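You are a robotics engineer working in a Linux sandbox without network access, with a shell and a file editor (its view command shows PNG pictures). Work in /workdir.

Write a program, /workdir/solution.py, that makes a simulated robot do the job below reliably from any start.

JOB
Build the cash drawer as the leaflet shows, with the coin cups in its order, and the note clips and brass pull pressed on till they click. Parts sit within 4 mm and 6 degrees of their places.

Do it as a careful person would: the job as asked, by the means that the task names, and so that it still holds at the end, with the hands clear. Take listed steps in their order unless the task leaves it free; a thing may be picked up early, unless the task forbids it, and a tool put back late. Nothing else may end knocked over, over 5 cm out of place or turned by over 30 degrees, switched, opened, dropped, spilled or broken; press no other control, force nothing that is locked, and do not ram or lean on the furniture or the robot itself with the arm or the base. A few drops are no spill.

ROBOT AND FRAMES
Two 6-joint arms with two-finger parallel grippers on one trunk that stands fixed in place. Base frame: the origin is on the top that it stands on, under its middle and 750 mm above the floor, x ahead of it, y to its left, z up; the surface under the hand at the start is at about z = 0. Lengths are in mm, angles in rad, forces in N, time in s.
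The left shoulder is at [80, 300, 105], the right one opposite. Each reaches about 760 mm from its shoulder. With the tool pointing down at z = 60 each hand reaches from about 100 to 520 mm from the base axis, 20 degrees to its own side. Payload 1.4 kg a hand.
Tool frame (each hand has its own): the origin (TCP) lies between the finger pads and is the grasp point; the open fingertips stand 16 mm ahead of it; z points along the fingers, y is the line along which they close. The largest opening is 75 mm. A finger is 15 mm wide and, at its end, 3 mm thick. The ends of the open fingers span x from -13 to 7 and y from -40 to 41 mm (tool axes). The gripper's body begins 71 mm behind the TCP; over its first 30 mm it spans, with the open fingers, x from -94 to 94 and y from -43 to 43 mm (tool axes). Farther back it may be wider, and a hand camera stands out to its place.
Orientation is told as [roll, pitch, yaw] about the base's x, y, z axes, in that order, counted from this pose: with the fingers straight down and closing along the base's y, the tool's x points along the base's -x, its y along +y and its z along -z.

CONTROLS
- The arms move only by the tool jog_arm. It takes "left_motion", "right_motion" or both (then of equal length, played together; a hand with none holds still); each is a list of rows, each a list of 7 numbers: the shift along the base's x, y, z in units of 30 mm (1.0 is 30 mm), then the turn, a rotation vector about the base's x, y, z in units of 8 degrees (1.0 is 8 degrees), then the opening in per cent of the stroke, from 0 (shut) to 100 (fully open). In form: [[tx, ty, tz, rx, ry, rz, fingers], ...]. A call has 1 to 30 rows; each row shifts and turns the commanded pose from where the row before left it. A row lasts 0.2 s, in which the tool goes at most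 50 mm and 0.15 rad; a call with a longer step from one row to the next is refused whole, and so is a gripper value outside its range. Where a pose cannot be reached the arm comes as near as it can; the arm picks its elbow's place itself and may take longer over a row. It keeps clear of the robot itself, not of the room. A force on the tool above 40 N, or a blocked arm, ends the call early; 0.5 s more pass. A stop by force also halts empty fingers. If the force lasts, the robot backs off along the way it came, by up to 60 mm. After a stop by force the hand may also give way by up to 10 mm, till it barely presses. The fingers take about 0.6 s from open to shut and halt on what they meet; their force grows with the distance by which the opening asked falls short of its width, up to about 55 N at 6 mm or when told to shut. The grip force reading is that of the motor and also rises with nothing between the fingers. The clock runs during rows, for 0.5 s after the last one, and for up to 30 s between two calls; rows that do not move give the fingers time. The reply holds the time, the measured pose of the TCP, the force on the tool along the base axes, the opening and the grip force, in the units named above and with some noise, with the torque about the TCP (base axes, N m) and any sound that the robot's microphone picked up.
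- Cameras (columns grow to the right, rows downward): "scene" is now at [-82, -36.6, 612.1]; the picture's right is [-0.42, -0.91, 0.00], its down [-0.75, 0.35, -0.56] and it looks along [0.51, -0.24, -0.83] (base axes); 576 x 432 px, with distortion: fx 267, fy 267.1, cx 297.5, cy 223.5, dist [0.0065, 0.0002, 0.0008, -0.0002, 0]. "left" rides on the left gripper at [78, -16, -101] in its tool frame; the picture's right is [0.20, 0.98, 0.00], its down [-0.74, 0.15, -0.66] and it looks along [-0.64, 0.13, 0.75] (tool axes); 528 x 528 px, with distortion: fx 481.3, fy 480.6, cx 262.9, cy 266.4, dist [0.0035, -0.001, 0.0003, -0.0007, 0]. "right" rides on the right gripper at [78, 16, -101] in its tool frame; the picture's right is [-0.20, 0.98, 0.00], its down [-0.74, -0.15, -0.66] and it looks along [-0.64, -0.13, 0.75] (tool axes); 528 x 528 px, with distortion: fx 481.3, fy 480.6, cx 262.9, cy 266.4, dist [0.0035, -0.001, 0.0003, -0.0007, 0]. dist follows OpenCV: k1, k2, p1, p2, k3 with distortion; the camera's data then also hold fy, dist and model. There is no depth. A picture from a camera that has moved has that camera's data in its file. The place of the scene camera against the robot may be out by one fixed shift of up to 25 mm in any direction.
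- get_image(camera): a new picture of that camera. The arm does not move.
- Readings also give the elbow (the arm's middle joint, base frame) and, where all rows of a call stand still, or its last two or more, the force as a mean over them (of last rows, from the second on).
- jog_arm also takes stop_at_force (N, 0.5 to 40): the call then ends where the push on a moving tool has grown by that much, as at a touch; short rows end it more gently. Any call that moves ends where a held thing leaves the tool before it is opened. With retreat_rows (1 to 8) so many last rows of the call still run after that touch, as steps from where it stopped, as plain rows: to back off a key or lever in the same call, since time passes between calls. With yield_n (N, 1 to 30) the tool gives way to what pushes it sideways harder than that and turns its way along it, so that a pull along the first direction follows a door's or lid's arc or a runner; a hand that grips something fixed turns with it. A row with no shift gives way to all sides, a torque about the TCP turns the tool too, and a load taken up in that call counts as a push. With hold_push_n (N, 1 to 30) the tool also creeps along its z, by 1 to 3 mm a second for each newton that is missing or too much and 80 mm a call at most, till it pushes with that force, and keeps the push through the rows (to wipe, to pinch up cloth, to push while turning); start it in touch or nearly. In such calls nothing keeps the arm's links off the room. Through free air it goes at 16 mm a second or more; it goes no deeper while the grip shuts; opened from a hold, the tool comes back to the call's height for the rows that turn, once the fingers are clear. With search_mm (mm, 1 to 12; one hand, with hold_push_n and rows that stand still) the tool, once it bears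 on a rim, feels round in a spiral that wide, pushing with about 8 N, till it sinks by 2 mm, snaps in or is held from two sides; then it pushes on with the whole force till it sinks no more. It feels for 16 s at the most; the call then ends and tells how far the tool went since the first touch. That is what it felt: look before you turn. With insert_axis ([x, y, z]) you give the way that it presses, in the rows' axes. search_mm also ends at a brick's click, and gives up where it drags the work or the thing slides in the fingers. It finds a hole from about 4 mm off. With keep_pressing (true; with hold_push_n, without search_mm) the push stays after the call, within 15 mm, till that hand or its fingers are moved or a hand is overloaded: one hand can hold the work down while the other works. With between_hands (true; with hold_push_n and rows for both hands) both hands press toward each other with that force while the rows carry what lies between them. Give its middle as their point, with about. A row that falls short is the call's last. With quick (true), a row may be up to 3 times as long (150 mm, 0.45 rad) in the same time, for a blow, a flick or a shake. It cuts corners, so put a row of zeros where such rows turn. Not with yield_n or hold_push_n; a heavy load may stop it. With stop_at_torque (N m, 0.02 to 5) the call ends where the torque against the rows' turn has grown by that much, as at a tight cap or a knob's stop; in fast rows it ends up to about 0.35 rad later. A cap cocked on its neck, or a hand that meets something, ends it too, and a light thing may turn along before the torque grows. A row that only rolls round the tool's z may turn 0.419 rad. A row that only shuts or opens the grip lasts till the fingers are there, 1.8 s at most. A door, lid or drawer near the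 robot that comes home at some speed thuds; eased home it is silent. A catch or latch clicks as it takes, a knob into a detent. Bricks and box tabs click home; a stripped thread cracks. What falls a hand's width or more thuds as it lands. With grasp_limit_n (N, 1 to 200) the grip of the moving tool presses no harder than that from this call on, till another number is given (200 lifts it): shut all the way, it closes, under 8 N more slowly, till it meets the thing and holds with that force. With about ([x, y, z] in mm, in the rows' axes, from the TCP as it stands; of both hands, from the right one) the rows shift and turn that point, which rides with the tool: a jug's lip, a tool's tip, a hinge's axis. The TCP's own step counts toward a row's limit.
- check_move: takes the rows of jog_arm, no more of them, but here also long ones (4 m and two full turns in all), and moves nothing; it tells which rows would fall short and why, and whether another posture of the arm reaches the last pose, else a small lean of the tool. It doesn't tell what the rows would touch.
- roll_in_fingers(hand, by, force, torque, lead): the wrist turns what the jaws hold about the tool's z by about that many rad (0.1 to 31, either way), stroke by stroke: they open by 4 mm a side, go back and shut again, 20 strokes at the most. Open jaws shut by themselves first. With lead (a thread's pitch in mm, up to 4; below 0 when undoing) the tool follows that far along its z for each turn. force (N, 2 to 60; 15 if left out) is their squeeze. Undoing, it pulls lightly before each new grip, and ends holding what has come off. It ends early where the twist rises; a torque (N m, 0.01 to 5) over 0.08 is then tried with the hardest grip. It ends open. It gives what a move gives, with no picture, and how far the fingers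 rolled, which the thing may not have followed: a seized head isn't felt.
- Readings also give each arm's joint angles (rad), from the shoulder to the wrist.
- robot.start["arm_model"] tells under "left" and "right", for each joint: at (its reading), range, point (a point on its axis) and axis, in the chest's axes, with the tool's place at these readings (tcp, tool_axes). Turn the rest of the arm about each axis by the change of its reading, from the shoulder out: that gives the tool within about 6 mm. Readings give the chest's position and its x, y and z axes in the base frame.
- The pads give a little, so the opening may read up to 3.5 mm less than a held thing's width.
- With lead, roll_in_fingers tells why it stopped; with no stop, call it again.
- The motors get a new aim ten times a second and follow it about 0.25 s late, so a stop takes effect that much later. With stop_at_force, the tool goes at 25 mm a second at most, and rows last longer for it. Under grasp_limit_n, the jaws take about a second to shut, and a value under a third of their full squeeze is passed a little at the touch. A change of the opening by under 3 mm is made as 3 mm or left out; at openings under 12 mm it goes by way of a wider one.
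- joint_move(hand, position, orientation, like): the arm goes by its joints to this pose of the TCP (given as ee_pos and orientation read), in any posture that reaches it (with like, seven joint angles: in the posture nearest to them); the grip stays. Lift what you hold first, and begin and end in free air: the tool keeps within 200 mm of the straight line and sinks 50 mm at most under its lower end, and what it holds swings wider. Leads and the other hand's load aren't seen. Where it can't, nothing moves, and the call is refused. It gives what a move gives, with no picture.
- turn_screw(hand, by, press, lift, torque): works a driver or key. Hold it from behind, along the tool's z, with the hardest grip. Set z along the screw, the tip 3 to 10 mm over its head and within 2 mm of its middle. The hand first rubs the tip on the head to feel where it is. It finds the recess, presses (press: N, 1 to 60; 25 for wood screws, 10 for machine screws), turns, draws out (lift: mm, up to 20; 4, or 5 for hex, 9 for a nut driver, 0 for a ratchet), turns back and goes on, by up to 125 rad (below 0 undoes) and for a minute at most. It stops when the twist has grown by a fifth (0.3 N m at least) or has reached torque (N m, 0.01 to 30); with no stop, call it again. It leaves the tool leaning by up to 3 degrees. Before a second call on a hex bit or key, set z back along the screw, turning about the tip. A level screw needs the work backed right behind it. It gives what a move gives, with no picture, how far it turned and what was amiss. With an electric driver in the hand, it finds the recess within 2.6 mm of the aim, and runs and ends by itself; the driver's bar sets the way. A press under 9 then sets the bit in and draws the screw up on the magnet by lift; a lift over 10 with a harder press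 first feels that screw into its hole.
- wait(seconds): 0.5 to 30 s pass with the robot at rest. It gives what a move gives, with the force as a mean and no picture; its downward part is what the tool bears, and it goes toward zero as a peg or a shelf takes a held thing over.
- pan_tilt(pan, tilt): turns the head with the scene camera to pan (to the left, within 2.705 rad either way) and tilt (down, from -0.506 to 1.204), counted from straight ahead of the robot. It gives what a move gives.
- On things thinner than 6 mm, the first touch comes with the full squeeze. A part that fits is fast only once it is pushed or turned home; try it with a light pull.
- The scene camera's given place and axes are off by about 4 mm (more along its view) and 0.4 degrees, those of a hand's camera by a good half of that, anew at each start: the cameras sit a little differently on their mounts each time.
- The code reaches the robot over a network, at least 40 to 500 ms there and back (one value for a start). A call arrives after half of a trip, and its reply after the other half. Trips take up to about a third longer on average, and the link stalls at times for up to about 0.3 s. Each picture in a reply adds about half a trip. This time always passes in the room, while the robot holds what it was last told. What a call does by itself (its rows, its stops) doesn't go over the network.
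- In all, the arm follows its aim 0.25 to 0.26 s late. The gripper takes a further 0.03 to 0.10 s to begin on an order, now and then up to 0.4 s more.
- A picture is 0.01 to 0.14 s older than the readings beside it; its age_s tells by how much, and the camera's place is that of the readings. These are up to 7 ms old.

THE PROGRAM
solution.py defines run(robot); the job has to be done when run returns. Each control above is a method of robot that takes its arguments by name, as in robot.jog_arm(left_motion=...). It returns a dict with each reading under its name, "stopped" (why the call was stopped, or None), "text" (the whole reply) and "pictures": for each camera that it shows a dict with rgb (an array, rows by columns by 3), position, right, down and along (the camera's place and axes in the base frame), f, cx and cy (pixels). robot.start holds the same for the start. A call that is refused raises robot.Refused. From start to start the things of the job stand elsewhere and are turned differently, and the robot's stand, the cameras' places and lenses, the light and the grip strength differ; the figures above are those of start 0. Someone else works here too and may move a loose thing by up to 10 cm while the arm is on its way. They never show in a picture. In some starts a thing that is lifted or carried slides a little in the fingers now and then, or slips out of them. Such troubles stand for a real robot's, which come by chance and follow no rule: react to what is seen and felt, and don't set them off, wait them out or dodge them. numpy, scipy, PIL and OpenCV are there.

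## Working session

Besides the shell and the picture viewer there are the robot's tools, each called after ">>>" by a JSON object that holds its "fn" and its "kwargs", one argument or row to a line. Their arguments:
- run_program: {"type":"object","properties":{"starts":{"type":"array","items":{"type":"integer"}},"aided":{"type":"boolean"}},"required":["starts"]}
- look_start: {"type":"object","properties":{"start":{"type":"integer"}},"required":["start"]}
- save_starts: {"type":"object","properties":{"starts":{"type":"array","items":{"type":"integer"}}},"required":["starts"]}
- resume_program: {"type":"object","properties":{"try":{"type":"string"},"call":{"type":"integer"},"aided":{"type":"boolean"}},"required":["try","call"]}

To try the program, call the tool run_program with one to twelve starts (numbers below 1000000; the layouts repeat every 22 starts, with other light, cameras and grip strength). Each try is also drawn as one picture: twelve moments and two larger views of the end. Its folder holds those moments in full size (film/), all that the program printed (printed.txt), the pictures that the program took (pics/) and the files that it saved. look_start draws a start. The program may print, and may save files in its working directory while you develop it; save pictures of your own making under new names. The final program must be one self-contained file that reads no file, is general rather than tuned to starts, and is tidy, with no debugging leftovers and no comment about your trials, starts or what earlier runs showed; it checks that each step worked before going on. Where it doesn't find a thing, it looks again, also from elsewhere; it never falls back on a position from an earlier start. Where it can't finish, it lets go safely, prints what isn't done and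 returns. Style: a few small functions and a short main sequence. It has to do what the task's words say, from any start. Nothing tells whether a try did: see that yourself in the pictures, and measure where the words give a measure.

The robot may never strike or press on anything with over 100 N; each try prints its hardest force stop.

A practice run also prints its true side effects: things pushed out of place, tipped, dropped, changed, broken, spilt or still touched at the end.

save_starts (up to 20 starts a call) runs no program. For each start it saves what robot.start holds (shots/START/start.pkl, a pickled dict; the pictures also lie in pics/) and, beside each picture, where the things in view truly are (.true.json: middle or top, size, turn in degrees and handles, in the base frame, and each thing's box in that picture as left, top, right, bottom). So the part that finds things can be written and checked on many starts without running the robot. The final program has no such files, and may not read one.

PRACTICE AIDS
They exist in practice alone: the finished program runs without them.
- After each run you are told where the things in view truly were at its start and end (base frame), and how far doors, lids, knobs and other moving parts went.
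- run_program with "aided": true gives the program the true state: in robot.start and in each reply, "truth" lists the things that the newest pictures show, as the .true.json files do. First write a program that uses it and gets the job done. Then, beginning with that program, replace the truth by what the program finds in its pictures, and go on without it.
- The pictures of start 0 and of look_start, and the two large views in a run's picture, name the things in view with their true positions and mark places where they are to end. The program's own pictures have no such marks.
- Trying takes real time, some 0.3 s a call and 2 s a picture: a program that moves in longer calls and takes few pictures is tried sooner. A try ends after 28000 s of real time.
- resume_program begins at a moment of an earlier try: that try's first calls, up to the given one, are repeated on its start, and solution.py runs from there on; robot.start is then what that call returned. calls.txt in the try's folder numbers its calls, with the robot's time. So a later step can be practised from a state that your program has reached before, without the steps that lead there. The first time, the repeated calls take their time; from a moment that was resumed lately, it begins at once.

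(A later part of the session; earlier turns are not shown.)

```bash
cd /workdir; cat src/f_finding.py
```

```text
# ---------------------------------------------------------------- finding things

# Brightness, red against blue and purple against green, beside the table's: mean and scatter.
COLOURS = {'table': ([-0.1, 0, 0], [0.3, 0.05, 0.03]), 'wood': ([-0.45, 0.22, -0.02], [0.45, 0.16, 0.06]),
           'white': ([-0.17, -0.2, 0.01], [0.25, 0.06, 0.04]), 'black': ([-1.1, -0.21, 0.04], [0.42, 0.1, 0.04]),
           'red': ([-0.95, 0.65, 0.5], [0.35, 0.2, 0.17]), 'yellow': ([-0.65, 0.88, -0.46], [0.3, 0.2, 0.09]),
           'green': ([-0.9, -0.3, -0.53], [0.35, 0.14, 0.18]), 'blue': ([-0.85, -0.9, 0.07], [0.35, 0.27, 0.07]),
           'brass': ([-0.4, 0.62, -0.27], [0.4, 0.25, 0.07]), 'pale': ([0.15, -0.11, 0], [0.2, 0.04, 0.03])}
ALIKE = {'white': ['black', 'pale'], 'black': ['white'], 'yellow': ['brass'], 'brass': ['yellow', 'red'], 'wood': ['pale']}


def on_table(world, points, margin=0):
    """Whether points are over this job's part of the table."""
    x, y, _ = np.moveaxis(apply(inv(world.jig.pose), points), -1, 0)
    back = np.select([y > 400 - margin, y > 60 - margin, y > margin - 120], [70, 155, 230], 175)
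    return (x > margin - 400) & (x < back - margin) & (np.abs(y) < 560 - margin)


def colour_shares(world, view):
    """For each colour, how likely each pixel is to be of it."""
    if 'shares' not in view.maps:
        bare = view.open.copy()
        for node, shape in world.things():
            view.paint(bare, shape, node.pose, 0)
        pixels = np.argwhere(bare[::4, ::4])[:, ::-1] * 4
        u, v = pixels[on_table(world, view.on_level(pixels, 0), 15)].T
        if len(u) > 600:
            world.table_colours[view.camera] = np.median(view.colour[v, u], 0)
        colour = cv2.GaussianBlur(view.colour, (0, 0), 0.7) - world.table_colours.get(view.camera, np.median(view.colour, (0, 1)))
        odds = np.array([(1 + (((colour - mean) / scatter) ** 2).sum(-1) / 4) ** -4 / np.prod(scatter)
                         for mean, scatter in np.array(list(COLOURS.values()), np.float32)])
        view.maps['shares'] = dict(zip(COLOURS, odds / odds.sum(0)))
    return view.maps['shares']


def likeness(world, view, part):
    """For each pixel, from -1 to 1, how much it looks like the part and not like something known."""
    shares, others = colour_shares(world, view), np.zeros_like(view.open)
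    for node, shape in world.things(part):
        if part.colour in ('wood', 'white') or node in world.parts and node.colour != 'wood':
            view.paint(others, shape, node.pose, 1)
    like = 2 * shares[part.colour] + sum(shares[name] for name in ALIKE.get(part.colour, ())) - 1
    return np.where(cv2.dilate(others, np.ones((5, 5))), like * (like < 0) / 4, like) * view.open


def blobs(world, view, part, point, scatter):
    """The middles of patches of the part's colour and size, on or over the table; the clearest and nearest to a point first."""
    size = np.median(np.ptp(part.kind.lumps[0], axis=0)) * view.focal[0] / norm(point - view.camera.pose[:3, 3])
    like = np.maximum(likeness(world, view, part), 0)
    patch = cv2.GaussianBlur(like, (0, 0), size / 3) - cv2.GaussianBlur(like, (0, 0), size)
    pixels = np.argwhere((patch > 0.04) & (patch == cv2.dilate(patch, np.ones((int(size) + 3,) * 2))))[:, ::-1]
    pixels = pixels[on_table(world, view.on_level(pixels, 10)) | on_table(world, view.on_level(pixels, 60), 15)]
    away = norm(view.on_level(pixels, point[2]) - point)
    return pixels[np.argsort(-patch[pixels[:, 1], pixels[:, 0]] / (1 + (away / scatter) ** 2))]


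def overlap(view, like, part, T, reach):
    """The best score of the part's silhouette, in square mm, and the pose that has it, within a reach in mm of a pose."""
    middle = apply(T, [part.shape.middle])
    scale = view.focal[0] / norm(middle[0] - view.camera.pose[:3, 3])
    inside = view.paint(np.zeros_like(view.open), part.kind.painted, T, 1)
    u, v, width, height = cv2.boundingRect(inside)
    if not width:
        return 0, T
    slide, rim, step = int(reach * scale), int(4 * scale) + 2, 1 + (scale > 1.2)
    inside = np.pad(inside[v:v + height, u:u + width], rim)
    around = cv2.dilate(inside, np.ones((2 * rim + 1,) * 2)) - inside
    window = cv2.getRectSubPix(np.pad(like, 1), np.add(inside.shape[::-1], 2 * slide), (u + width / 2 + 0.5, v + height / 2 + 0.5))
    window, inside, around = (image[::step, ::step].astype(np.float32) for image in (window, inside, around))
    scores = cv2.matchTemplate(window, inside, cv2.TM_CCORR) - cv2.matchTemplate(np.maximum(window, 0), around, cv2.TM_CCORR) / 2
    _, best, _, corner = cv2.minMaxLoc(scores)
    moved = view.on_level(view.project(middle) + np.multiply(corner, step) - slide, middle[0, 2])
    return best * (step / scale) ** 2, pose(*(moved - middle)[0]) @ T


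def guesses(view, like, part, rest, pixels):
    """Scores and poses, the best first, in which the part would cover patches of its colour."""
    found, reach = [], part.shape.radius / 3
    for pixel, yaw, lump in itertools.product(pixels, np.arange(0, 360, max(5, 480 / part.shape.radius)), part.kind.lumps):
        anchor = apply(pose(yaw=yaw) @ rest, [(lump.min(0) + lump.max(0)) / 2])
        T = pose(*(view.on_level(pixel[None], anchor[0, 2]) - anchor)[0], yaw=yaw) @ rest
        score, T = overlap(view, like, part, T, reach)
        found.append(overlap(view, like, part, T, reach) if reach > 25 else (score, T))
    return sorted((guess for guess in found if guess[0] > 40), key=lambda guess: -guess[0])


def apart(part, T, other):
    return norm(apply(T - other, part.shape.corners)).mean()


def distinct(part, poses, least, count):
    """The first few poses that are at least so far apart."""
    kept = []
    for T in poses:
        if len(kept) < count and all(apart(part, T, other) > least for other in kept):
            kept.append(T)
    return kept


def try_pose(view, body, T, doubt, riders=()):
    """What would come of laying a body at a pose and fitting it, with what rides on it, to a picture."""
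    kalman = body.kalman
    saved = kalman.x.copy(), kalman.cov.copy(), body.base, body.parent, body.known
    body.lay(T, doubt)
    share, weight = overall(fit(view, [body, *riders], 0))
    trial = SimpleNamespace(start=T, doubt=doubt, pose=body.pose, share=share, weight=weight, score=(share - 0.35) * weight)
    kalman.x, kalman.cov, body.base, body.parent, body.known = saved
    return trial


def colour_found(world, view, part, T):
    """How likely each pixel is to be of the part's colour, where it should show if it has a pose."""
    inside = view.paint(np.zeros_like(view.open), part.kind.painted, T, 1)
    pixels = np.argwhere((inside * view.open)[::2, ::2])[:, ::-1] * 2
    placed = [(part.kind.painted, T)] + [(shape, node.pose) for node, shape in world.things(part)]
    u, v = pixels[view.cast([(shape, inv(view.camera.pose) @ T) for shape, T in placed], pixels)[2] == 0].T
    return colour_shares(world, view)[part.colour][v, u]


def looks_right(world, view, part, T):
    """Whether the part has its colour where it should show. Wood is too like the table to tell."""
    found = [1] if part.colour == 'wood' else colour_found(world, view, part, T)
    return np.sum(found) > 0.3 * len(found)


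def floor_under(world, point):
    """What a thing at a point would rest on, as a pose: the case's bottom, the rack's or the table."""
    for body, top in (world.case, 8), (world.rack, 6):
        if body.shape.gap(apply(inv(body.pose), [[*point[:2], 3]]))[0] < 0:
            return pose(z=top)
    return pose()


def lay_flat(world, part):
    """If the part is all but at rest on its floor, takes it to be so."""
    to_floor = inv(floor_under(world, part.middle))
    for rest in part.kind.rests:
        T = to_floor @ part.pose @ inv(rest)
        if abs(T[2, 3]) < 5 and T[2, 2] > 0.996:
            for k, sigma in (2, 0.3), (3, 0.004), (4, 0.004):
                T = to_floor @ part.pose @ inv(rest)
                world.kalman.observe((adjoint(rest) @ part.jacobian())[k], [-T[2, 3], -T[2, 1], T[2, 0]][k - 2], sigma)
            return


def clash(world, part, T):
    """A penalty for a pose at which the part would reach into the table or into other things."""
    points, others = apply(pose(z=3) @ T, part.kind.painted.skin(6)), [body for body in world.bodies if body.sure and body is not part]
    inside = sum((body.shape.gap(apply(inv(body.pose), points)) < -1.5).sum() for body in others)
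    return min(inside, 20) + 3 * max(0, -4 - apply(T, part.shape.corners)[:, 2].min())


def is_taken(world, part, T):
    """Whether another part of the same kind is known to have this pose."""
    return any(other.sure and other.kind is part.kind and apart(part, T, other.pose) < 15 for other in world.parts if other is not part)


def weigh_poses(world, view, part, point, earlier):
    """Trials of the ways in which a part might lie near a point, the best first."""
    like, pixels = likeness(world, view, part), blobs(world, view, part, point, 80)[:2]
    rests = [floor_under(world, point) @ rest for rest in part.kind.rests] + part.kind.propped
    found = [guesses(view, like, part, rest, pixels) for rest in rests]
    least = 0.5 * max([score for options in found for score, _ in options], default=0)
    poses = list(earlier)
    for options in found:
        poses += distinct(part, [T for score, T in options if score > least], 9, 4)
    tilt = min(6, 400 / part.shape.radius)
    trials = [try_pose(view, part, T, [4, 4, 6, tilt, tilt, 6]) for T in poses]
    best = distinct(part, [trial.pose for trial in sorted(trials, key=lambda trial: -trial.score)], 9, 3)
    trials += [try_pose(view, part, T @ turn, [3, 3, 3, tilt, tilt, 3]) for T in best for turn in (pose(), pose(yaw=180))]
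    for trial in trials:
        trial.score += overlap(view, like, part, trial.pose, 0)[0] / 0.9 / part.shape.radius
        trial.score += 6 * (trial.pose[2, 2] > 0.98) - clash(world, part, trial.pose)
    return sorted((trial for trial in trials if not is_taken(world, part, trial.pose)), key=lambda trial: -trial.score)


def sees(world, view, part):
    """Corrects the camera, then the part's pose; true if the part is where it was thought to be."""
    world.orient(view, part)
    for slack in 1, 2, 0:
        share, weight = fit(view, [part], 0.5)[part]
        if share >= 0.5 and weight > 8:
            return True
        part.doubt(spread(slack * np.array([3, 3, 2, 1, 1, 2]), pose(*part.shape.middle)))
    return False


def look_at(world, part, point, eyes):
    """A picture of the part's surroundings from a new side."""
    view = world.look(world.arms, point, 190 + part.shape.radius * 0.8, [part], eyes)
    eyes.append(view.camera.pose[:3, 3])
    return view


def confirm(world, part):
    """Whether the part still lies where it is thought to, and the same way round."""
    eyes = []
    for _ in range(2):
        before, view = part.middle, look_at(world, part, part.middle, eyes)
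        if sees(world, view, part) and looks_right(world, view, part, part.pose) and norm(part.middle - before) < 15:
            same, turned = (try_pose(view, part, part.pose @ pose(yaw=yaw), [2, 2, 1, 1, 1, 1]) for yaw in (0, 180))
            if same.share > (0.62 if part.colour == 'wood' else 0.45):
                return turned.score < same.score * 1.1 and not is_taken(world, part, part.pose)
    return False


def examine(world, part, point, earlier):
    """Looks near a point from several sides, till one way for the part to lie there clearly leads."""
    eyes, votes, misses = [], [], 0
    while len(votes) < 5 and misses < 2:
        view = look_at(world, part, point, eyes)
        world.orient(view, part)
        trials = likely_poses(world, view, part, point, earlier)
        if not trials:
            misses += 1
            continue
        best = trials[0]
        rival = max([trial.score for trial in trials if apart(part, trial.pose, best.pose) > 10], default=0)
        votes.append((best.pose, min(best.score - rival + 3, 25)))
        lead = sum(margin if apart(part, T, best.pose) < 12 else -margin / 2 for T, margin in votes)
        if lead > (20 if part.kind is CUP else 26) - 5 * max(0, len(votes) - 2):
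            part.lay(best.start, best.doubt)
            fit(view, [part], 0)
            lay_flat(world, part)
            return True
        point, earlier = apply(best.pose, [part.shape.middle])[0], distinct(part, [trial.pose for trial in trials], 10, 3)
    return False


def likely_poses(world, view, part, point, earlier=()):
    """As weigh_poses, but nothing unless the best of them is convincing."""
    share, weight = (0.66, 50) if part.colour == 'wood' else (0.52, 12)
    trials = [trial for trial in weigh_poses(world, view, part, point, earlier) if trial.share > share and trial.weight > weight]
    return trials if trials and looks_right(world, view, part, trials[0].pose) else []


def leads(world, part, last):
    """Points at which a part might be: where it was last, what the head sees, then what the hands see all over the table."""
    centre = np.array([220, 0, 15])
    for T in last:
        centre = np.minimum(apply(T, [part.shape.middle])[0], [np.inf, np.inf, 45])
        yield centre
    view = world.look_from_above()
    yield from view.on_level(blobs(world, view, part, centre, 300)[:3], 15)
    grid = np.array([[x, y, 15] for x in (330, 170, 450, 30) for y in range(-640, 561, 160)])
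    grid = grid[on_table(world, grid)]
    for point in grid[np.argsort(norm(grid - centre))]:
        try:
            view = world.look(world.arms, point, 300)
        except Trouble:
            continue
        world.orient(view)
        for trial in likely_poses(world, view, part, point)[:1]:
            yield apply(trial.pose, [part.shape.middle])[0]


def find(world, part):
    """Searches the table for a part."""
    last = [part.pose] * part.known
    part.known = False
    for point in leads(world, part, last):
        with suppress(Trouble):
            if examine(world, part, point, last):
                part.sure = True
                part.failed *= any(apart(part, T, part.pose) < 10 for T in last)
                return
    raise Trouble('it is nowhere to be seen')


def locate(world, part):
    """Makes sure of a part's place. After failed grasps it is not enough that it seems to be where it was."""
    part.sure = False
    part.sure = part.known and len(part.failed) < 2 and confirm(world, part)
    if not part.sure:
        find(world, part)


def has_moved(world, view, part):
    """Whether the place of a part is in view but lacks its colour."""
    found = [] if part.colour == 'wood' else colour_found(world, view, part, part.pose)
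    return len(found) > 12 and np.mean(found) < 0.15


def spot_fixed(world, body, anchors, doubt, riders=()):
    """Finds a big fixed thing with the head, trying from each of some poses."""
    for pan in 0, -0.45, 0.45:
        view = world.look_from_above(pan)
        best = max((try_pose(view, body, T, doubt, riders) for T in anchors), key=lambda trial: trial.score)
        if best.share > 0.5 and best.weight > 40:
            body.lay(best.pose, doubt)
            return fit(view, [body, *riders], 0)
    raise Trouble(f'the {body.name} is not to be seen')


def find_station(world):
    """Finds the jig with the case, and beside it the rack, the holder and the leaflet."""
    world.case.put(pose(), spread([0.3, 0.3, 0.01, 0, 0, 0.05]), world.jig)
    world.rack.put(pose(21, -345), spread([3, 3, 0.01, 0, 0, 0.5]), world.jig)
    world.holder.put(pose(127, 315), spread([3, 3, 0.01, 0, 0, 0.5]), world.jig)
    for part, seat in zip(world.boards, (pose(28, 0, 32), pose(-14, 0, 23), *(pose(x, 0, 29, yaw=-90) for x in (-52, -90)), pose(80, 0, 41))):
        part.put(seat, spread([2, 2, 0.3, 1, 1, 0.5]), world.rack)
    for part, seat in zip(world.clips + [world.pull], (pose(0, 0, 50), pose(0, 50, 50), pose(0, -50, 50), pose(-50, -107, 30))):
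        part.put(seat, spread([1, 1, 1.5, 1, 1, 2]), world.holder)
    riders = [world.case, world.rack, world.holder, *world.boards]
    support = spot_fixed(world, world.jig, [pose(330, y) for y in range(-320, 161, 60)], [40, 40, 0.01, 0, 0, 3], riders)
    for body in [world.jig, *riders, *world.clips, world.pull]:
        body.known, body.sure = True, body in (world.jig, *riders[:3]) or support.get(body, [0])[0] > 0.6
    spot_fixed(world, world.leaflet, [world.jig.pose @ pose(185, y) for y in range(-340, -130, 40)], [15, 20, 0.01, 0, 0, 5])


def read_leaflet(world):
    """Puts the cups in the order of the leaflet's view from above, and gives each its place."""
    eyes, colours = [], [cup.colour for cup in world.cups]
    for _ in range(5):
        view = look_at(world, world.leaflet, apply(world.leaflet.pose @ LEAFLET_FACE, [[-20, -99, 45]])[0], eyes)
        world.leaflet.doubt(spread([3, 3, 1, 1, 1, 1]))
        if not sees(world, view, world.leaflet):
            continue
        shares, readings = colour_shares(world, view), []
        for dy, dz in itertools.product(range(-6, 7, 2), repeat=2):
            patches = [box(0, 0, -3, 3, -4, 4) + [0, -99 + 0.288 * y + dy, 27 + dz] for y in CUP_ROW]
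            pixels = view.project(apply(world.leaflet.pose @ LEAFLET_FACE, patches))
            match = np.array([view.lookup(shares[colour] * view.open, pixels).mean(1) for colour in colours]).T
            order = linear_sum_assignment(-match)[1]
            readings.append((np.sqrt(match[range(6), order]).mean(), list(order)))
        clearness, order = max(readings)
        if clearness > 0.7:
            world.cups = [world.cups[k] for k in order]
            for cup, y in zip(world.cups, CUP_ROW):
                cup.goal = pose(-74.5, y, 8)
            return
    raise Trouble('the leaflet cannot be read')
```

```bash
cd /workdir; cat src/g_planning.py
```

```text
# ---------------------------------------------------------------- planning

PLAY_ROOM = 12
RELAY_COST, PASSING_COST = 5, 6
SKEWS = [pose(z=10) @ pose(roll=roll, yaw=yaw) @ pose(z=-10) for roll in (0, 9, -9) for yaw in (0, 12, -12)]


def tool_costs(world, part, T, options, lift=28, margin=0.02):
    """What each of some grasps costs each arm with the part at a pose; infinite if out of reach or blocked."""
    tools, widths = T @ np.array([grasp.pose for grasp in options]), np.array([grasp.width for grasp in options])
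    slant, costs = np.degrees(np.arccos(np.clip(-tools[:, 2, 2], -1, 1))), np.full((2, len(options)), np.inf)
    for row, arm in zip(costs, world.arms):
        k = np.nonzero((slant < 62) & (norm(tools[:, :3, 3] - arm.points[1]) < 700))[0]
        if not len(k):
            continue
        q, miss = arm.solve(tools[k], margin=margin)
        others, misses = arm.solve(np.array([pose(z=lift) @ tools[k], tools[k] @ pose(z=-28)]), q, margin=margin)
        miss, gaps = np.maximum(miss, misses.max(0)), np.full(len(k), 6.0)
        for width, angles in itertools.product(set(widths[k]), (q, *others)):
            left = np.nonzero((miss < 8) & (widths[k] == width) & (gaps > 0.5))[0]
            if len(left):
                gaps[left] = np.minimum(gaps[left], world.room(arm, angles[left], width + PLAY_ROOM, [part, arm.other]))
        stretch = np.maximum(0, 1.15 - others[0, :, 2]) / 0.22
        cramp = np.maximum(0, 1 - np.abs(np.array([q, *others])[..., None] - arm.limits).min((0, 2, 3)) / 0.12)
        row[k] = np.where((gaps > 0.5) & (miss < 8), miss + (6 - gaps) * 0.8 + stretch ** 2 + 1.5 * cramp ** 2, np.inf)
    return costs + (slant / 25) ** 2 / 2 + [grasp.cost / 2 for grasp in options]


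def picking_costs(world, part):
    """The costs of taking the part from where it lies, and for each grasp the skew with which to come at it."""
    options = part.kind.grasps
    costs = [tool_costs(world, part, part.pose, options)]
    if costs[0].min() > 3 and part not in world.boards:
        costs += [2.5 + tool_costs(world, part, part.pose, [skewed(grasp, skew) for grasp in options]) for skew in SKEWS[1:]]
    costs = np.array(costs)
    for arm, failed in part.failed:
        costs[:, world.arms.index(arm)] += [4 / (1 + np.abs(grasp.pose - failed.pose)[:3, :3].sum()) for grasp in options]
    return costs.min(0), costs.argmin(0)


def skewed(grasp, skew):
    return SimpleNamespace(**{**vars(grasp), 'pose': grasp.pose @ skew})


def fitting_costs(world, part, goal):
    costs = tool_costs(world, part, world.case.pose @ goal, part.kind.grasps, part.kind.entry + 12, 0.03)
    return np.where([grasp.seats for grasp in part.kind.grasps], costs, np.inf)


def hand_gap(grasp, others):
    """The least gap between a hand in one grasp and a hand in each of some others."""
    fingers, gaps = finger_shape(round(grasp.width + PLAY_ROOM)), []
    for other in others:
        points = np.r_[finger_shape(round(other.width + PLAY_ROOM)).skin(7), HAND.skin(24)]
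        points = apply(inv(grasp.pose) @ other.pose, points)
        gaps.append(min(fingers.gap(points).min(), HAND.gap(points).min()))
    return np.array(gaps)


@lru_cache(maxsize=None)
def change_costs(kind):
    """What it costs to get from each grasp of each arm to each other: nothing to keep it, more to pass the part over."""
    seating = np.array([grasp.seats for grasp in kind.grasps])
    passing = np.full((len(seating),) * 2, np.inf)
    for k in np.nonzero(~seating)[0]:
        gaps = hand_gap(kind.grasps[k], list(itertools.compress(kind.grasps, seating)))
        passing[k, seating] = np.where(gaps > 6, PASSING_COST + (30 - gaps) / 6, np.inf)
    keeping = np.where(np.eye(len(seating)), 0, np.inf)
    return np.block([[keeping, passing], [passing, keeping]])


def meeting(world, giver, grasp):
    """Joint angles at which an arm holds out its load so that the other gets it in a grasp; None if there are none."""
    taker, given, count = giver.other, inv(giver.load.local), 1500
    down = Rotation.align_vectors([[0, 0, -1]], [given[:3, 2] + grasp.pose[:3, 2] + 0.01])[0].as_rotvec()
    places = world.random.uniform([220, -90, 170, 0, 0, -np.pi], [440, 90, 280, 0, 0, np.pi], (count, 6))
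    leans = world.random.normal(size=(count, 6)) * [0, 0, 0, 0.25, 0.25, 0]
    poses = from_twist(places) @ from_twist(leans) @ from_twist(np.r_[0, 0, 0, down]) @ pose(*-grasp.pose[:3, 3])
    costs, angles = 0, {}
    for arm, tool in (giver, given), (taker, grasp.pose):
        angles[arm], miss = arm.solve(np.array([poses @ tool, poses @ tool @ pose(z=-60)]), margin=0.12)
        costs += np.where(miss.max(0) < 2, norm((angles[arm][0] - arm.usual) * [0.5, 1, 1, 0.7, 1.5, 0.3]), np.inf)
    for k in np.argsort(costs)[:20]:
        if costs[k] < np.inf and all(world.room(arm, angles[arm][:, k], but=[arm.other]).min() > 25 for arm in angles):
            return angles[giver][0, k]


def free_places(world, part, count):
    """Poses on the table that is seen to be bare, the roomier ones first."""
    view, cell = world.overview, 5
    grid = np.stack(np.mgrid[0:520:cell, -700:700:cell, 5:6], -1)[:, :, 0].astype(float)
    shares = colour_shares(world, view)
    bare = view.lookup((shares['table'] + shares['wood'] + shares['pale']) * view.open, view.project(grid)) > 0.5
    for node, shape in world.things(part) + [(world.case, DRAWER)]:
        bare &= shape.gap(apply(inv(node.pose), grid)) > 3
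    room = cv2.distanceTransform(np.pad(bare & on_table(world, grid), 1).astype(np.uint8), cv2.DIST_L2, 3) * cell
    spots = grid[bare][world.random.integers(bare.sum(), size=3000)] * [1, 1, 0]
    rests = np.array(part.kind.rests)[world.random.integers(-2, len(part.kind.rests), size=len(spots)).clip(0)]
    places = from_twist(np.c_[spots, np.zeros((len(spots), 2)), world.random.uniform(-np.pi, np.pi, len(spots))]) @ rests
    rows, columns, _ = np.moveaxis(((apply(places, part.shape.skin(18)) - grid[0, 0]) / cell + 1.5).astype(int), -1, 0)
    gaps = room[rows.clip(0, len(room) - 1), columns.clip(0, room.shape[1] - 1)].min(1)
    order = np.argsort(world.random.uniform(0, 25, len(gaps)) - np.minimum(gaps, 45))
    return places[order[gaps[order] > 14]][:count]


def next_leg(world, part, aside=False):
    """The first leg of the cheapest way home, by spots on the table where needed or if the part is to be put `aside`.

    `takers` lists the other hand's grasps, the best first, if the part is to be passed over on this leg.
    """
    start, skews = picking_costs(world, part)
    end, change = fitting_costs(world, part, part.goal), change_costs(part.kind)
    least, places, costs = start.min() + end.min(), [None], [end.ravel()]
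    if least == np.inf:
        raise Trouble('no grasp gets at it' if start.min() == np.inf else 'its place is out of reach')
    start, held = start.reshape(-1, 1) + change, [np.full(end.size, np.inf)]
    totals = np.array([np.inf if aside else (start + costs[0]).min()])
    spots = free_places(world, part, 240) if totals[0] > least + RELAY_COST + 2 else []
    for first in range(0, len(spots), 20):
        for place in spots[first:first + 20]:
            places.append(place)
            costs.append(tool_costs(world, part, place, part.kind.grasps).ravel())
            held.append((costs[-1][:, None] + change).min(0))
        legs = np.array([(row + costs).min(1) for row in held]) + RELAY_COST
        onward = np.r_[0, legs[1:, 0]]
        for _ in range(3):
            onward = np.minimum(onward, (legs + onward).min(1))
        totals = np.r_[totals[0], ((start.min(0) + costs).min(1) + onward)[1:]]
        if totals.min() < least + RELAY_COST + 3 + first / 12:
            break
    if totals.min() == np.inf:
        raise Trouble('no grasp takes it to its place')
    ways = (start + costs[totals.argmin()]).reshape(end.shape * 2)
    side, k, last, _ = np.unravel_index(ways.argmin(), ways.shape)
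    takers = [part.kind.grasps[n] for n in np.argsort(ways[side, k, last]) if last != side and ways[side, k, last, n] < np.inf]
    return SimpleNamespace(arm=world.arms[side], grasp=part.kind.grasps[k], skew=SKEWS[skews[side, k]], takers=takers,
                           place=places[totals.argmin()])


def share_out_holes(world):
    """Gives each free hole to the clip that suits it, and puts the clips in order: the middle hole has least room."""
    clips = [clip for clip in world.clips if not clip.fitted]
    holes, costs = [clip.goal for clip in clips], []
    for clip in clips:
        held = (picking_costs(world, clip)[0].reshape(-1, 1) + change_costs(CLIP)).min(0)
        for hole in holes:
            end, there = fitting_costs(world, clip, hole).ravel(), apart(clip, clip.pose, world.case.pose @ hole) < 8
            costs.append(-99 if there else min((held + end).min(), held.min() + end.min() + RELAY_COST + 3, 99))
    for clip, k in zip(clips, linear_sum_assignment(np.reshape(costs, (len(clips), -1)))[1]):
        clip.goal = holes[k]
    world.clips.sort(key=lambda clip: abs(clip.goal[1, 3] - 1))


def loose_parts(world, *but):
    return [part for part in world.parts if part.known and part.parent is None and not part.fitted and part not in but]


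def in_the_way(world, part):
    """Loose parts that stand where the part is to go, or that it would hem in there."""
    found, goal = [], world.case.pose @ part.goal
    for other in loose_parts(world, part):
        gap = part.shape.gap(apply(inv(goal) @ other.pose, other.shape.skin(9)), 60.0).min()
        if gap < 8:
            found.append(other)
        elif gap < 60 and part in world.boards:
            now = picking_costs(world, other)[0].min()
            world.planned = [(SimpleNamespace(pose=goal), part.shape)]
            found += [other] * int(picking_costs(world, other)[0].min() > now + 3)
            world.planned = []
    return found


def hemming_in(world, part):
    """If no grasp gets at the part, the loose parts around it that can be moved, the nearest first."""
    gaps = {other: part.shape.gap(apply(inv(part.pose) @ other.pose, other.shape.skin(9)), 80.0).min() for other in loose_parts(world, part)}
    near = sorted((other for other in gaps if gaps[other] < 80), key=gaps.get)
    if not near or picking_costs(world, part)[0].min() < 9:
        return []
    return [other for other in near if picking_costs(world, other)[0].min() < 9]
```

```bash
cd /workdir; cat src/h_handling.py src/i_main.py
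```

```text
# ---------------------------------------------------------------- handling

STROKES = np.array([[2.5, 0], [-2.5, 0], [-1.2, 2.5], [-1.2, -2.5], [0.4, -2.5], [0.4, 2.5], [2.5, 1.4], [-3, 1.4], [-3, -1.4], [3, -1.4]])
STROKES = np.r_[STROKES, STROKES * 1.6]
SEAT = 5  # a part that is blocked no higher than this is on its seat


def hold(arm, part, grasp):
    """Makes the part ride in the hand, square between the pads."""
    error = to_twist(inv(arm.pose) @ part.pose @ grasp.pose) * [1, 0, 1, 0, 1, 0]
    local = from_twist(error) @ inv(grasp.pose)
    part.put(local, spread([1.5, 0.3, 1.5, 0.7, 1.5, 0.5], inv(local)), arm)
    arm.load, part.sure, part.clicked = part, False, False


def stand_off(world, arm, tool, least):
    """A tool pose drawn back at least so far, and till the fingers can open wide."""
    poses = tool @ np.array([pose(z=-least - more) for more in range(0, 51, 10)])
    q = arm.solve(poses, lever=60)[0]
    return poses[np.min([world.room(arm, q, opening) for opening in (35, 55, 75)], 0).clip(max=4).argmax()]


def come_over(world, arm, part, tool):
    """Brings the hand to just short of a pose on the part, and makes sure that the part is still there."""
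    world.travel(arm, arm.solve(stand_off(world, arm, part.pose @ tool, 55), lever=60)[0])
    for _ in range(3):
        before = part.pose @ tool
        if not sees(world, world.snap(arm), part):
            raise Trouble('it is not where it was')
        if norm(to_twist(inv(before) @ part.pose @ tool) * [1, 1, 1, 60, 60, 60]) < 6:
            break
        arm.line(stand_off(world, arm, part.pose @ tool, 50))
    arm.line(stand_off(world, arm, part.pose @ tool, 30), 10, free=True)
    if not sees(world, world.snap(arm), part):
        raise Trouble('it is not where it was')


def grab(world, arm, part, grasp, skew=SKEWS[0]):
    """Shuts a hand on the part. The grasp stays on the part's list of failed ones till the caller strikes it off."""
    tool = grasp.pose @ skew
    come_over(world, arm, part, tool)
    part.failed.append((arm, grasp))
    arm.open(grasp.width + PLAY_ROOM)
    arm.settle(stand_off(world, arm, part.pose @ tool, 30), 2.5)
    arm.line(part.pose @ tool, 10, free=True)
    arm.settle(part.pose @ tool)
    if norm((inv(part.pose @ tool) @ arm.pose)[:3, 3]) > 5:
        raise Trouble('the hand does not get to it')
    arm.open(0, grasp.squeeze)
    arm.grasp = grasp
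    if not arm.grips():
        raise Trouble(f'the fingers shut to {arm.width} mm')
    hold(arm, part, grasp)


def pick(world, part, leg):
    """Takes the part and lifts it, right out of the drawer if it is in there."""
    off = astray(world, part).mean(0)
    grab(world, leg.arm, part, leg.grasp, leg.skew)
    leg.arm.line(pose(z=max(28, (part.kind.entry + 10 - off[2]) * (norm(off[:2]) < 10))) @ leg.arm.pose, 10, free=True)
    look_at_load(world, leg.arm)
    part.failed.pop()


def pass_over(world, giver, options):
    """Hands the load to the other arm, in the first of some grasps that it can reach."""
    part = giver.load
    for grasp in options:
        angles = meeting(world, giver, grasp)
        if angles is not None:
            world.travel(giver, angles)
            grab(world, giver.other, part, grasp)
            release(world, giver)
            look_at_load(world, giver.other)
            return part.failed.pop()
    raise Trouble('the hands cannot meet')


def release(world, arm, force=0, back=60):
    """Opens the hand, while it bears down with a force, and backs it away."""
    arm.load = None
    arm.push(force)
    arm.open(arm.width + PLAY_ROOM)
    arm.line(stand_off(world, arm, arm.pose, back), 12, free=True)
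    arm.open(75)


def look_at_load(world, arm):
    """Measures how the held part lies in the fingers, where it may have slid or swung."""
    part, view = arm.load, world.snap(arm)
    world.orient(view)
    for slack in 1, 3, 7:
        part.doubt(spread([1.5 * slack, 0, 1.5 * slack, 0.3, 1.5 * slack, 0.3 * slack ** 2], inv(part.local)))
        share, weight = fit(view, [part], 0.5)[part]
        if share >= 0.5 and weight > 8:
            return
    raise Trouble('it does not show in the hand')


def set_down(world, arm, place):
    part = arm.load
    world.travel(arm, arm.solve(pose(z=25) @ place @ inv(part.local), lever=60)[0])
    look_at_load(world, arm)
    arm.line(pose(z=-7) @ place @ inv(part.local), 5)
    error = to_twist(part.pose @ inv(place) @ pose(*place[:2, 3]))
    part.lay(pose(*error[:2], yaw=np.degrees(error[5])) @ pose(*-place[:2, 3]) @ place, [3, 3, 0.3, 0.3, 0.3, 3])
    release(world, arm)
    part.sure, part.failed = sees(world, world.snap(arm), part), []


def aim(world, part, x, y, z):
    """The tool pose that holds the part so far off its place."""
    return world.case.pose @ pose(x, y, z) @ part.goal @ inv(part.local)


def astray(world, part):
    """How far the part's corners are off their places, along the case's axes."""
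    return apply(inv(world.case.pose) @ part.pose, part.shape.corners) - apply(part.goal, part.shape.corners)


def offset(world, part):
    """How far the part is off its place: across on average, and upward at its highest corner."""
    off = astray(world, part)
    return np.r_[off[:, :2].mean(0), off[:, 2].max()]


def step_down(world, arm, spot):
    """Tries to lower the held part, level, by a step. Boards swing easily, so they are watched all the way."""
    part, before = arm.load, offset(world, arm.load)
    arm.line(aim(world, part, *spot - 0.6 * np.clip(before[:2] - spot, -1.5, 1.5), before[2] - 9), 3)
    if part in world.boards or offset(world, part)[2] > before[2] - 5:
        look_at_load(world, arm)
    return offset(world, part)


def slide(world, arm, spot):
    """Drags the held part towards a spot while it bears lightly on what blocks it. Returns where it got to."""
    way = spot - offset(world, arm.load)[:2]
    goal, drag = pose(*way) @ arm.pose, 0.8 * way / max(norm(way), 1)
    for _ in range(3):
        arm.line(goal, 1.2, force=np.r_[drag, -5])
        short = (goal - arm.pose)[:3, 3]
        if norm(short[:2]) < 1 or short[2] > 1.5:
            break
        drag += 0.3 * np.clip(short[:2], -4, 4)
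    return offset(world, arm.load)[:2]


def has_swung(arm):
    return turn_between(inv(arm.grasp.pose), arm.load.local) > 16


def work_in(world, arm):
    """Lowers the held part, and feels about for the way on wherever it is blocked. Returns the height reached."""
    centre = spot = np.array([arm.load.kind.slack, 0])
    lowest, tries = offset(world, arm.load)[2], 0
    while True:
        off = step_down(world, arm, spot)
        if off[2] < lowest - 3:
            centre = spot = off[:2] if tries else centre
            lowest, tries = off[2], 0
        elif off[2] < SEAT or tries == len(STROKES) or has_swung(arm):
            return off[2]
        else:
            lowest = lowest if tries else off[2]
            spot, tries = slide(world, arm, centre + STROKES[tries]), tries + 1


def press(arm):
    """Presses down ever harder, till something clicks."""
    with suppress(Stopped):
        for force in range(8, 41, 4):
            if not arm.clicked:
                arm.push(force)


def line_up(world, arm):
    """Holds the part just over its way in."""
    part = arm.load
    for height in 20, 8:
        arm.line(aim(world, part, part.kind.slack, 0, part.kind.entry + height), 4, free=True)
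        look_at_load(world, arm)
    arm.settle(aim(world, part, part.kind.slack, 0, part.kind.entry + 7), 1.0)


def fit_in(world, arm):
    """Works the held part into its place in the case, lets go and looks at it.

    A board that has swung in the fingers, but is well inside its slots, is left to slide down by itself.
    """
    part, arm.clicked = arm.load, False
    world.travel(arm, arm.solve(aim(world, part, 0, 0, part.kind.entry + 28), lever=60)[0])
    for last_try in False, False, True:
        line_up(world, arm)
        height = work_in(world, arm)
        if height < SEAT or has_swung(arm) and part in world.boards and height < part.kind.entry - 10:
            break
        if last_try or has_swung(arm):
            raise Trouble('it does not go in')
    if part.kind.clicks:
        press(arm)
    world.case.doubt(spread([0.6, 0.6, 0, 0, 0, 0.2]))
    part.put(part.goal, spread([3, 3, max(1, height / 2), 0.5, 0.5, 0.5]), world.case)
    release(world, arm, 9 * part.kind.clicks)
    part.clicked = arm.clicked
    part.sure = sees(world, world.snap(arm), part) and is_seated(world, part)


def is_seated(world, part):
    """Whether the part is seen at its place; heights are seen less well than the rest."""
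    return norm(astray(world, part) * [1, 1, 0.7]).max() < 4 + 2 * part.clicked


def put_away(world, arm):
    """Lifts what a hand holds clear of the drawer and sets it down: on the table, else across the case's walls."""
    part = arm.load
    places, held = list(free_places(world, part, 60)), skewed(arm.grasp, inv(part.local @ arm.grasp.pose))
    costs = [tool_costs(world, part, place, [held])[world.arms.index(arm), 0] for place in places]
    if part.kind in (BACK, RAIL, FRONT):
        places.append(world.case.pose @ pose(-0.25 * part.goal[0, 3], 0, part.kind.entry) @ part.goal)
        costs.append(99)
    if min(costs, default=np.inf) == np.inf:
        raise Trouble('there is no room to put it down')
    arm.line(pose(z=np.clip(80 - apply(part.pose, part.shape.corners)[:, 2].min(), 0, 75)) @ arm.pose, 6)
    set_down(world, arm, places[np.argmin(costs)])


def recover(world, part):
    """Frees the hands after a mishap, an empty one first."""
    for arm in sorted(world.arms, key=lambda arm: arm.load is not None):
        if arm.load:
            with suppress(Trouble):
                arm.push()
                put_away(world, arm)
        if arm.load:
            arm.load.lay(arm.load.pose, [10, 10, 10, 5, 5, 5])
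        if arm.load or not world.is_parked(arm):
            with suppress(Trouble):
                release(world, arm, back=50 * (arm.pose[2, 3] < 100 or arm.other.load is not None))
    part.sure = False


# ---------------------------------------------------------------- the job

def calibrate(world, arm):
    """Learns an arm's errors from pictures of the fixed things, taken from several sides."""
    marks = [(world.case, [x, y, 30]) for x in (70, -70) for y in (130, -130)]
    marks += [(world.rack, [0, 60, 30]), (world.rack, [-30, -60, 30]), (world.holder, [-30, -50, 30])]
    points = sorted((apply(body.pose, [point])[0] for body, point in marks), key=lambda point: norm(point - arm.points[0] - [220, 0, 0]))
    eyes, good, bad = [], 0, 0
    for point in points[:3] * 6:
        try:
            view = world.look([arm], point, 260 if good else 310, world.bodies, eyes, 18 if good > 1 else 29)
        except Trouble:
            continue
        eyes.append(arm.camera.pose[:3, 3])
        good, bad = (good + 1, 0) if world.orient(view) else (good, bad + 1)
        if good == 5:
            return
        if bad == 2:
            arm.forget()
            good = bad = 0
    raise Trouble(f'the {arm.side} arm could not be calibrated')


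def get_ready(world):
    """Finds the station, calibrates the arms and finds every part."""
    for arm in world.arms:
        arm.line(pose(-60, 0, 110) @ arm.pose, 30, free=True)
    find_station(world)
    for arm in world.arms[::-1]:
        calibrate(world, arm)
    for part in world.boards + [world.pull] + world.clips[::-1]:
        with suppress(Trouble):
            part.sure = confirm(world, part)
    for part in world.parts:
        if not part.sure:
            with suppress(Trouble):
                find(world, part)


def keep_track(world):
    """Looks over the table, and finds again whatever someone has moved."""
    view = world.look_from_above()
    for part in [part for part in world.parts if part.known and has_moved(world, view, part)]:
        part.fitted = False
        locate(world, part)


def carry(world, part, aside=False):
    """Takes a part one leg further: into the drawer, or to a spot on the table."""
    if not part.sure:
        locate(world, part)
    part.sure = False
    leg = next_leg(world, part, aside)
    pick(world, part, leg)
    if leg.takers:
        pass_over(world, leg.arm, leg.takers)
    if leg.place is None:
        fit_in(world, part.parent)
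    else:
        set_down(world, part.parent, leg.place)


def advance(world, part):
    """Does the next thing that the part needs."""
    if not part.sure:
        locate(world, part)
    elif not is_seated(world, part) or part.kind.clicks and not part.clicked:
        keep_track(world)
        others = in_the_way(world, part) or hemming_in(world, part)
        carry(world, others[0] if others else part, aside=bool(others))
    else:
        part.put(part.goal, spread([1, 1.5, 0.2, 0.2, 0.2, 1.5] if part.kind is CUP else [0.4, 0.6, 0.2, 0.1, 0.1, 0.1]), world.case)
        part.fitted = True


def install(world, parts):
    """Fits parts one after the other, and starts over with one whenever something goes wrong."""
    for _ in range(20 + 5 * len(parts)):
        if all(part.fitted for part in parts):
            return
        if parts is world.clips and all(clip.sure for clip in parts):
            share_out_holes(world)
        part = next(part for part in parts if not part.fitted)
        try:
            advance(world, part)
        except Exception as trouble:
            print(f'{part.name}: {trouble}')
            recover(world, part)
    raise Trouble(f'the {part.name} cannot be fitted')


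def run(robot):
    world = World(robot)
    try:
        get_ready(world)
        install(world, world.boards)
        read_leaflet(world)
        for parts in world.cups, world.clips, [world.pull]:
            install(world, parts)
        keep_track(world)
        install(world, world.parts)
    except Trouble as trouble:
        print('Stopped:', trouble)
    with suppress(Trouble):
        world.park()
    missing = [part.name for part in world.parts if not part.fitted]
    print('Not fitted: ' + ', '.join(missing) if missing else 'The cash drawer is built.')
```

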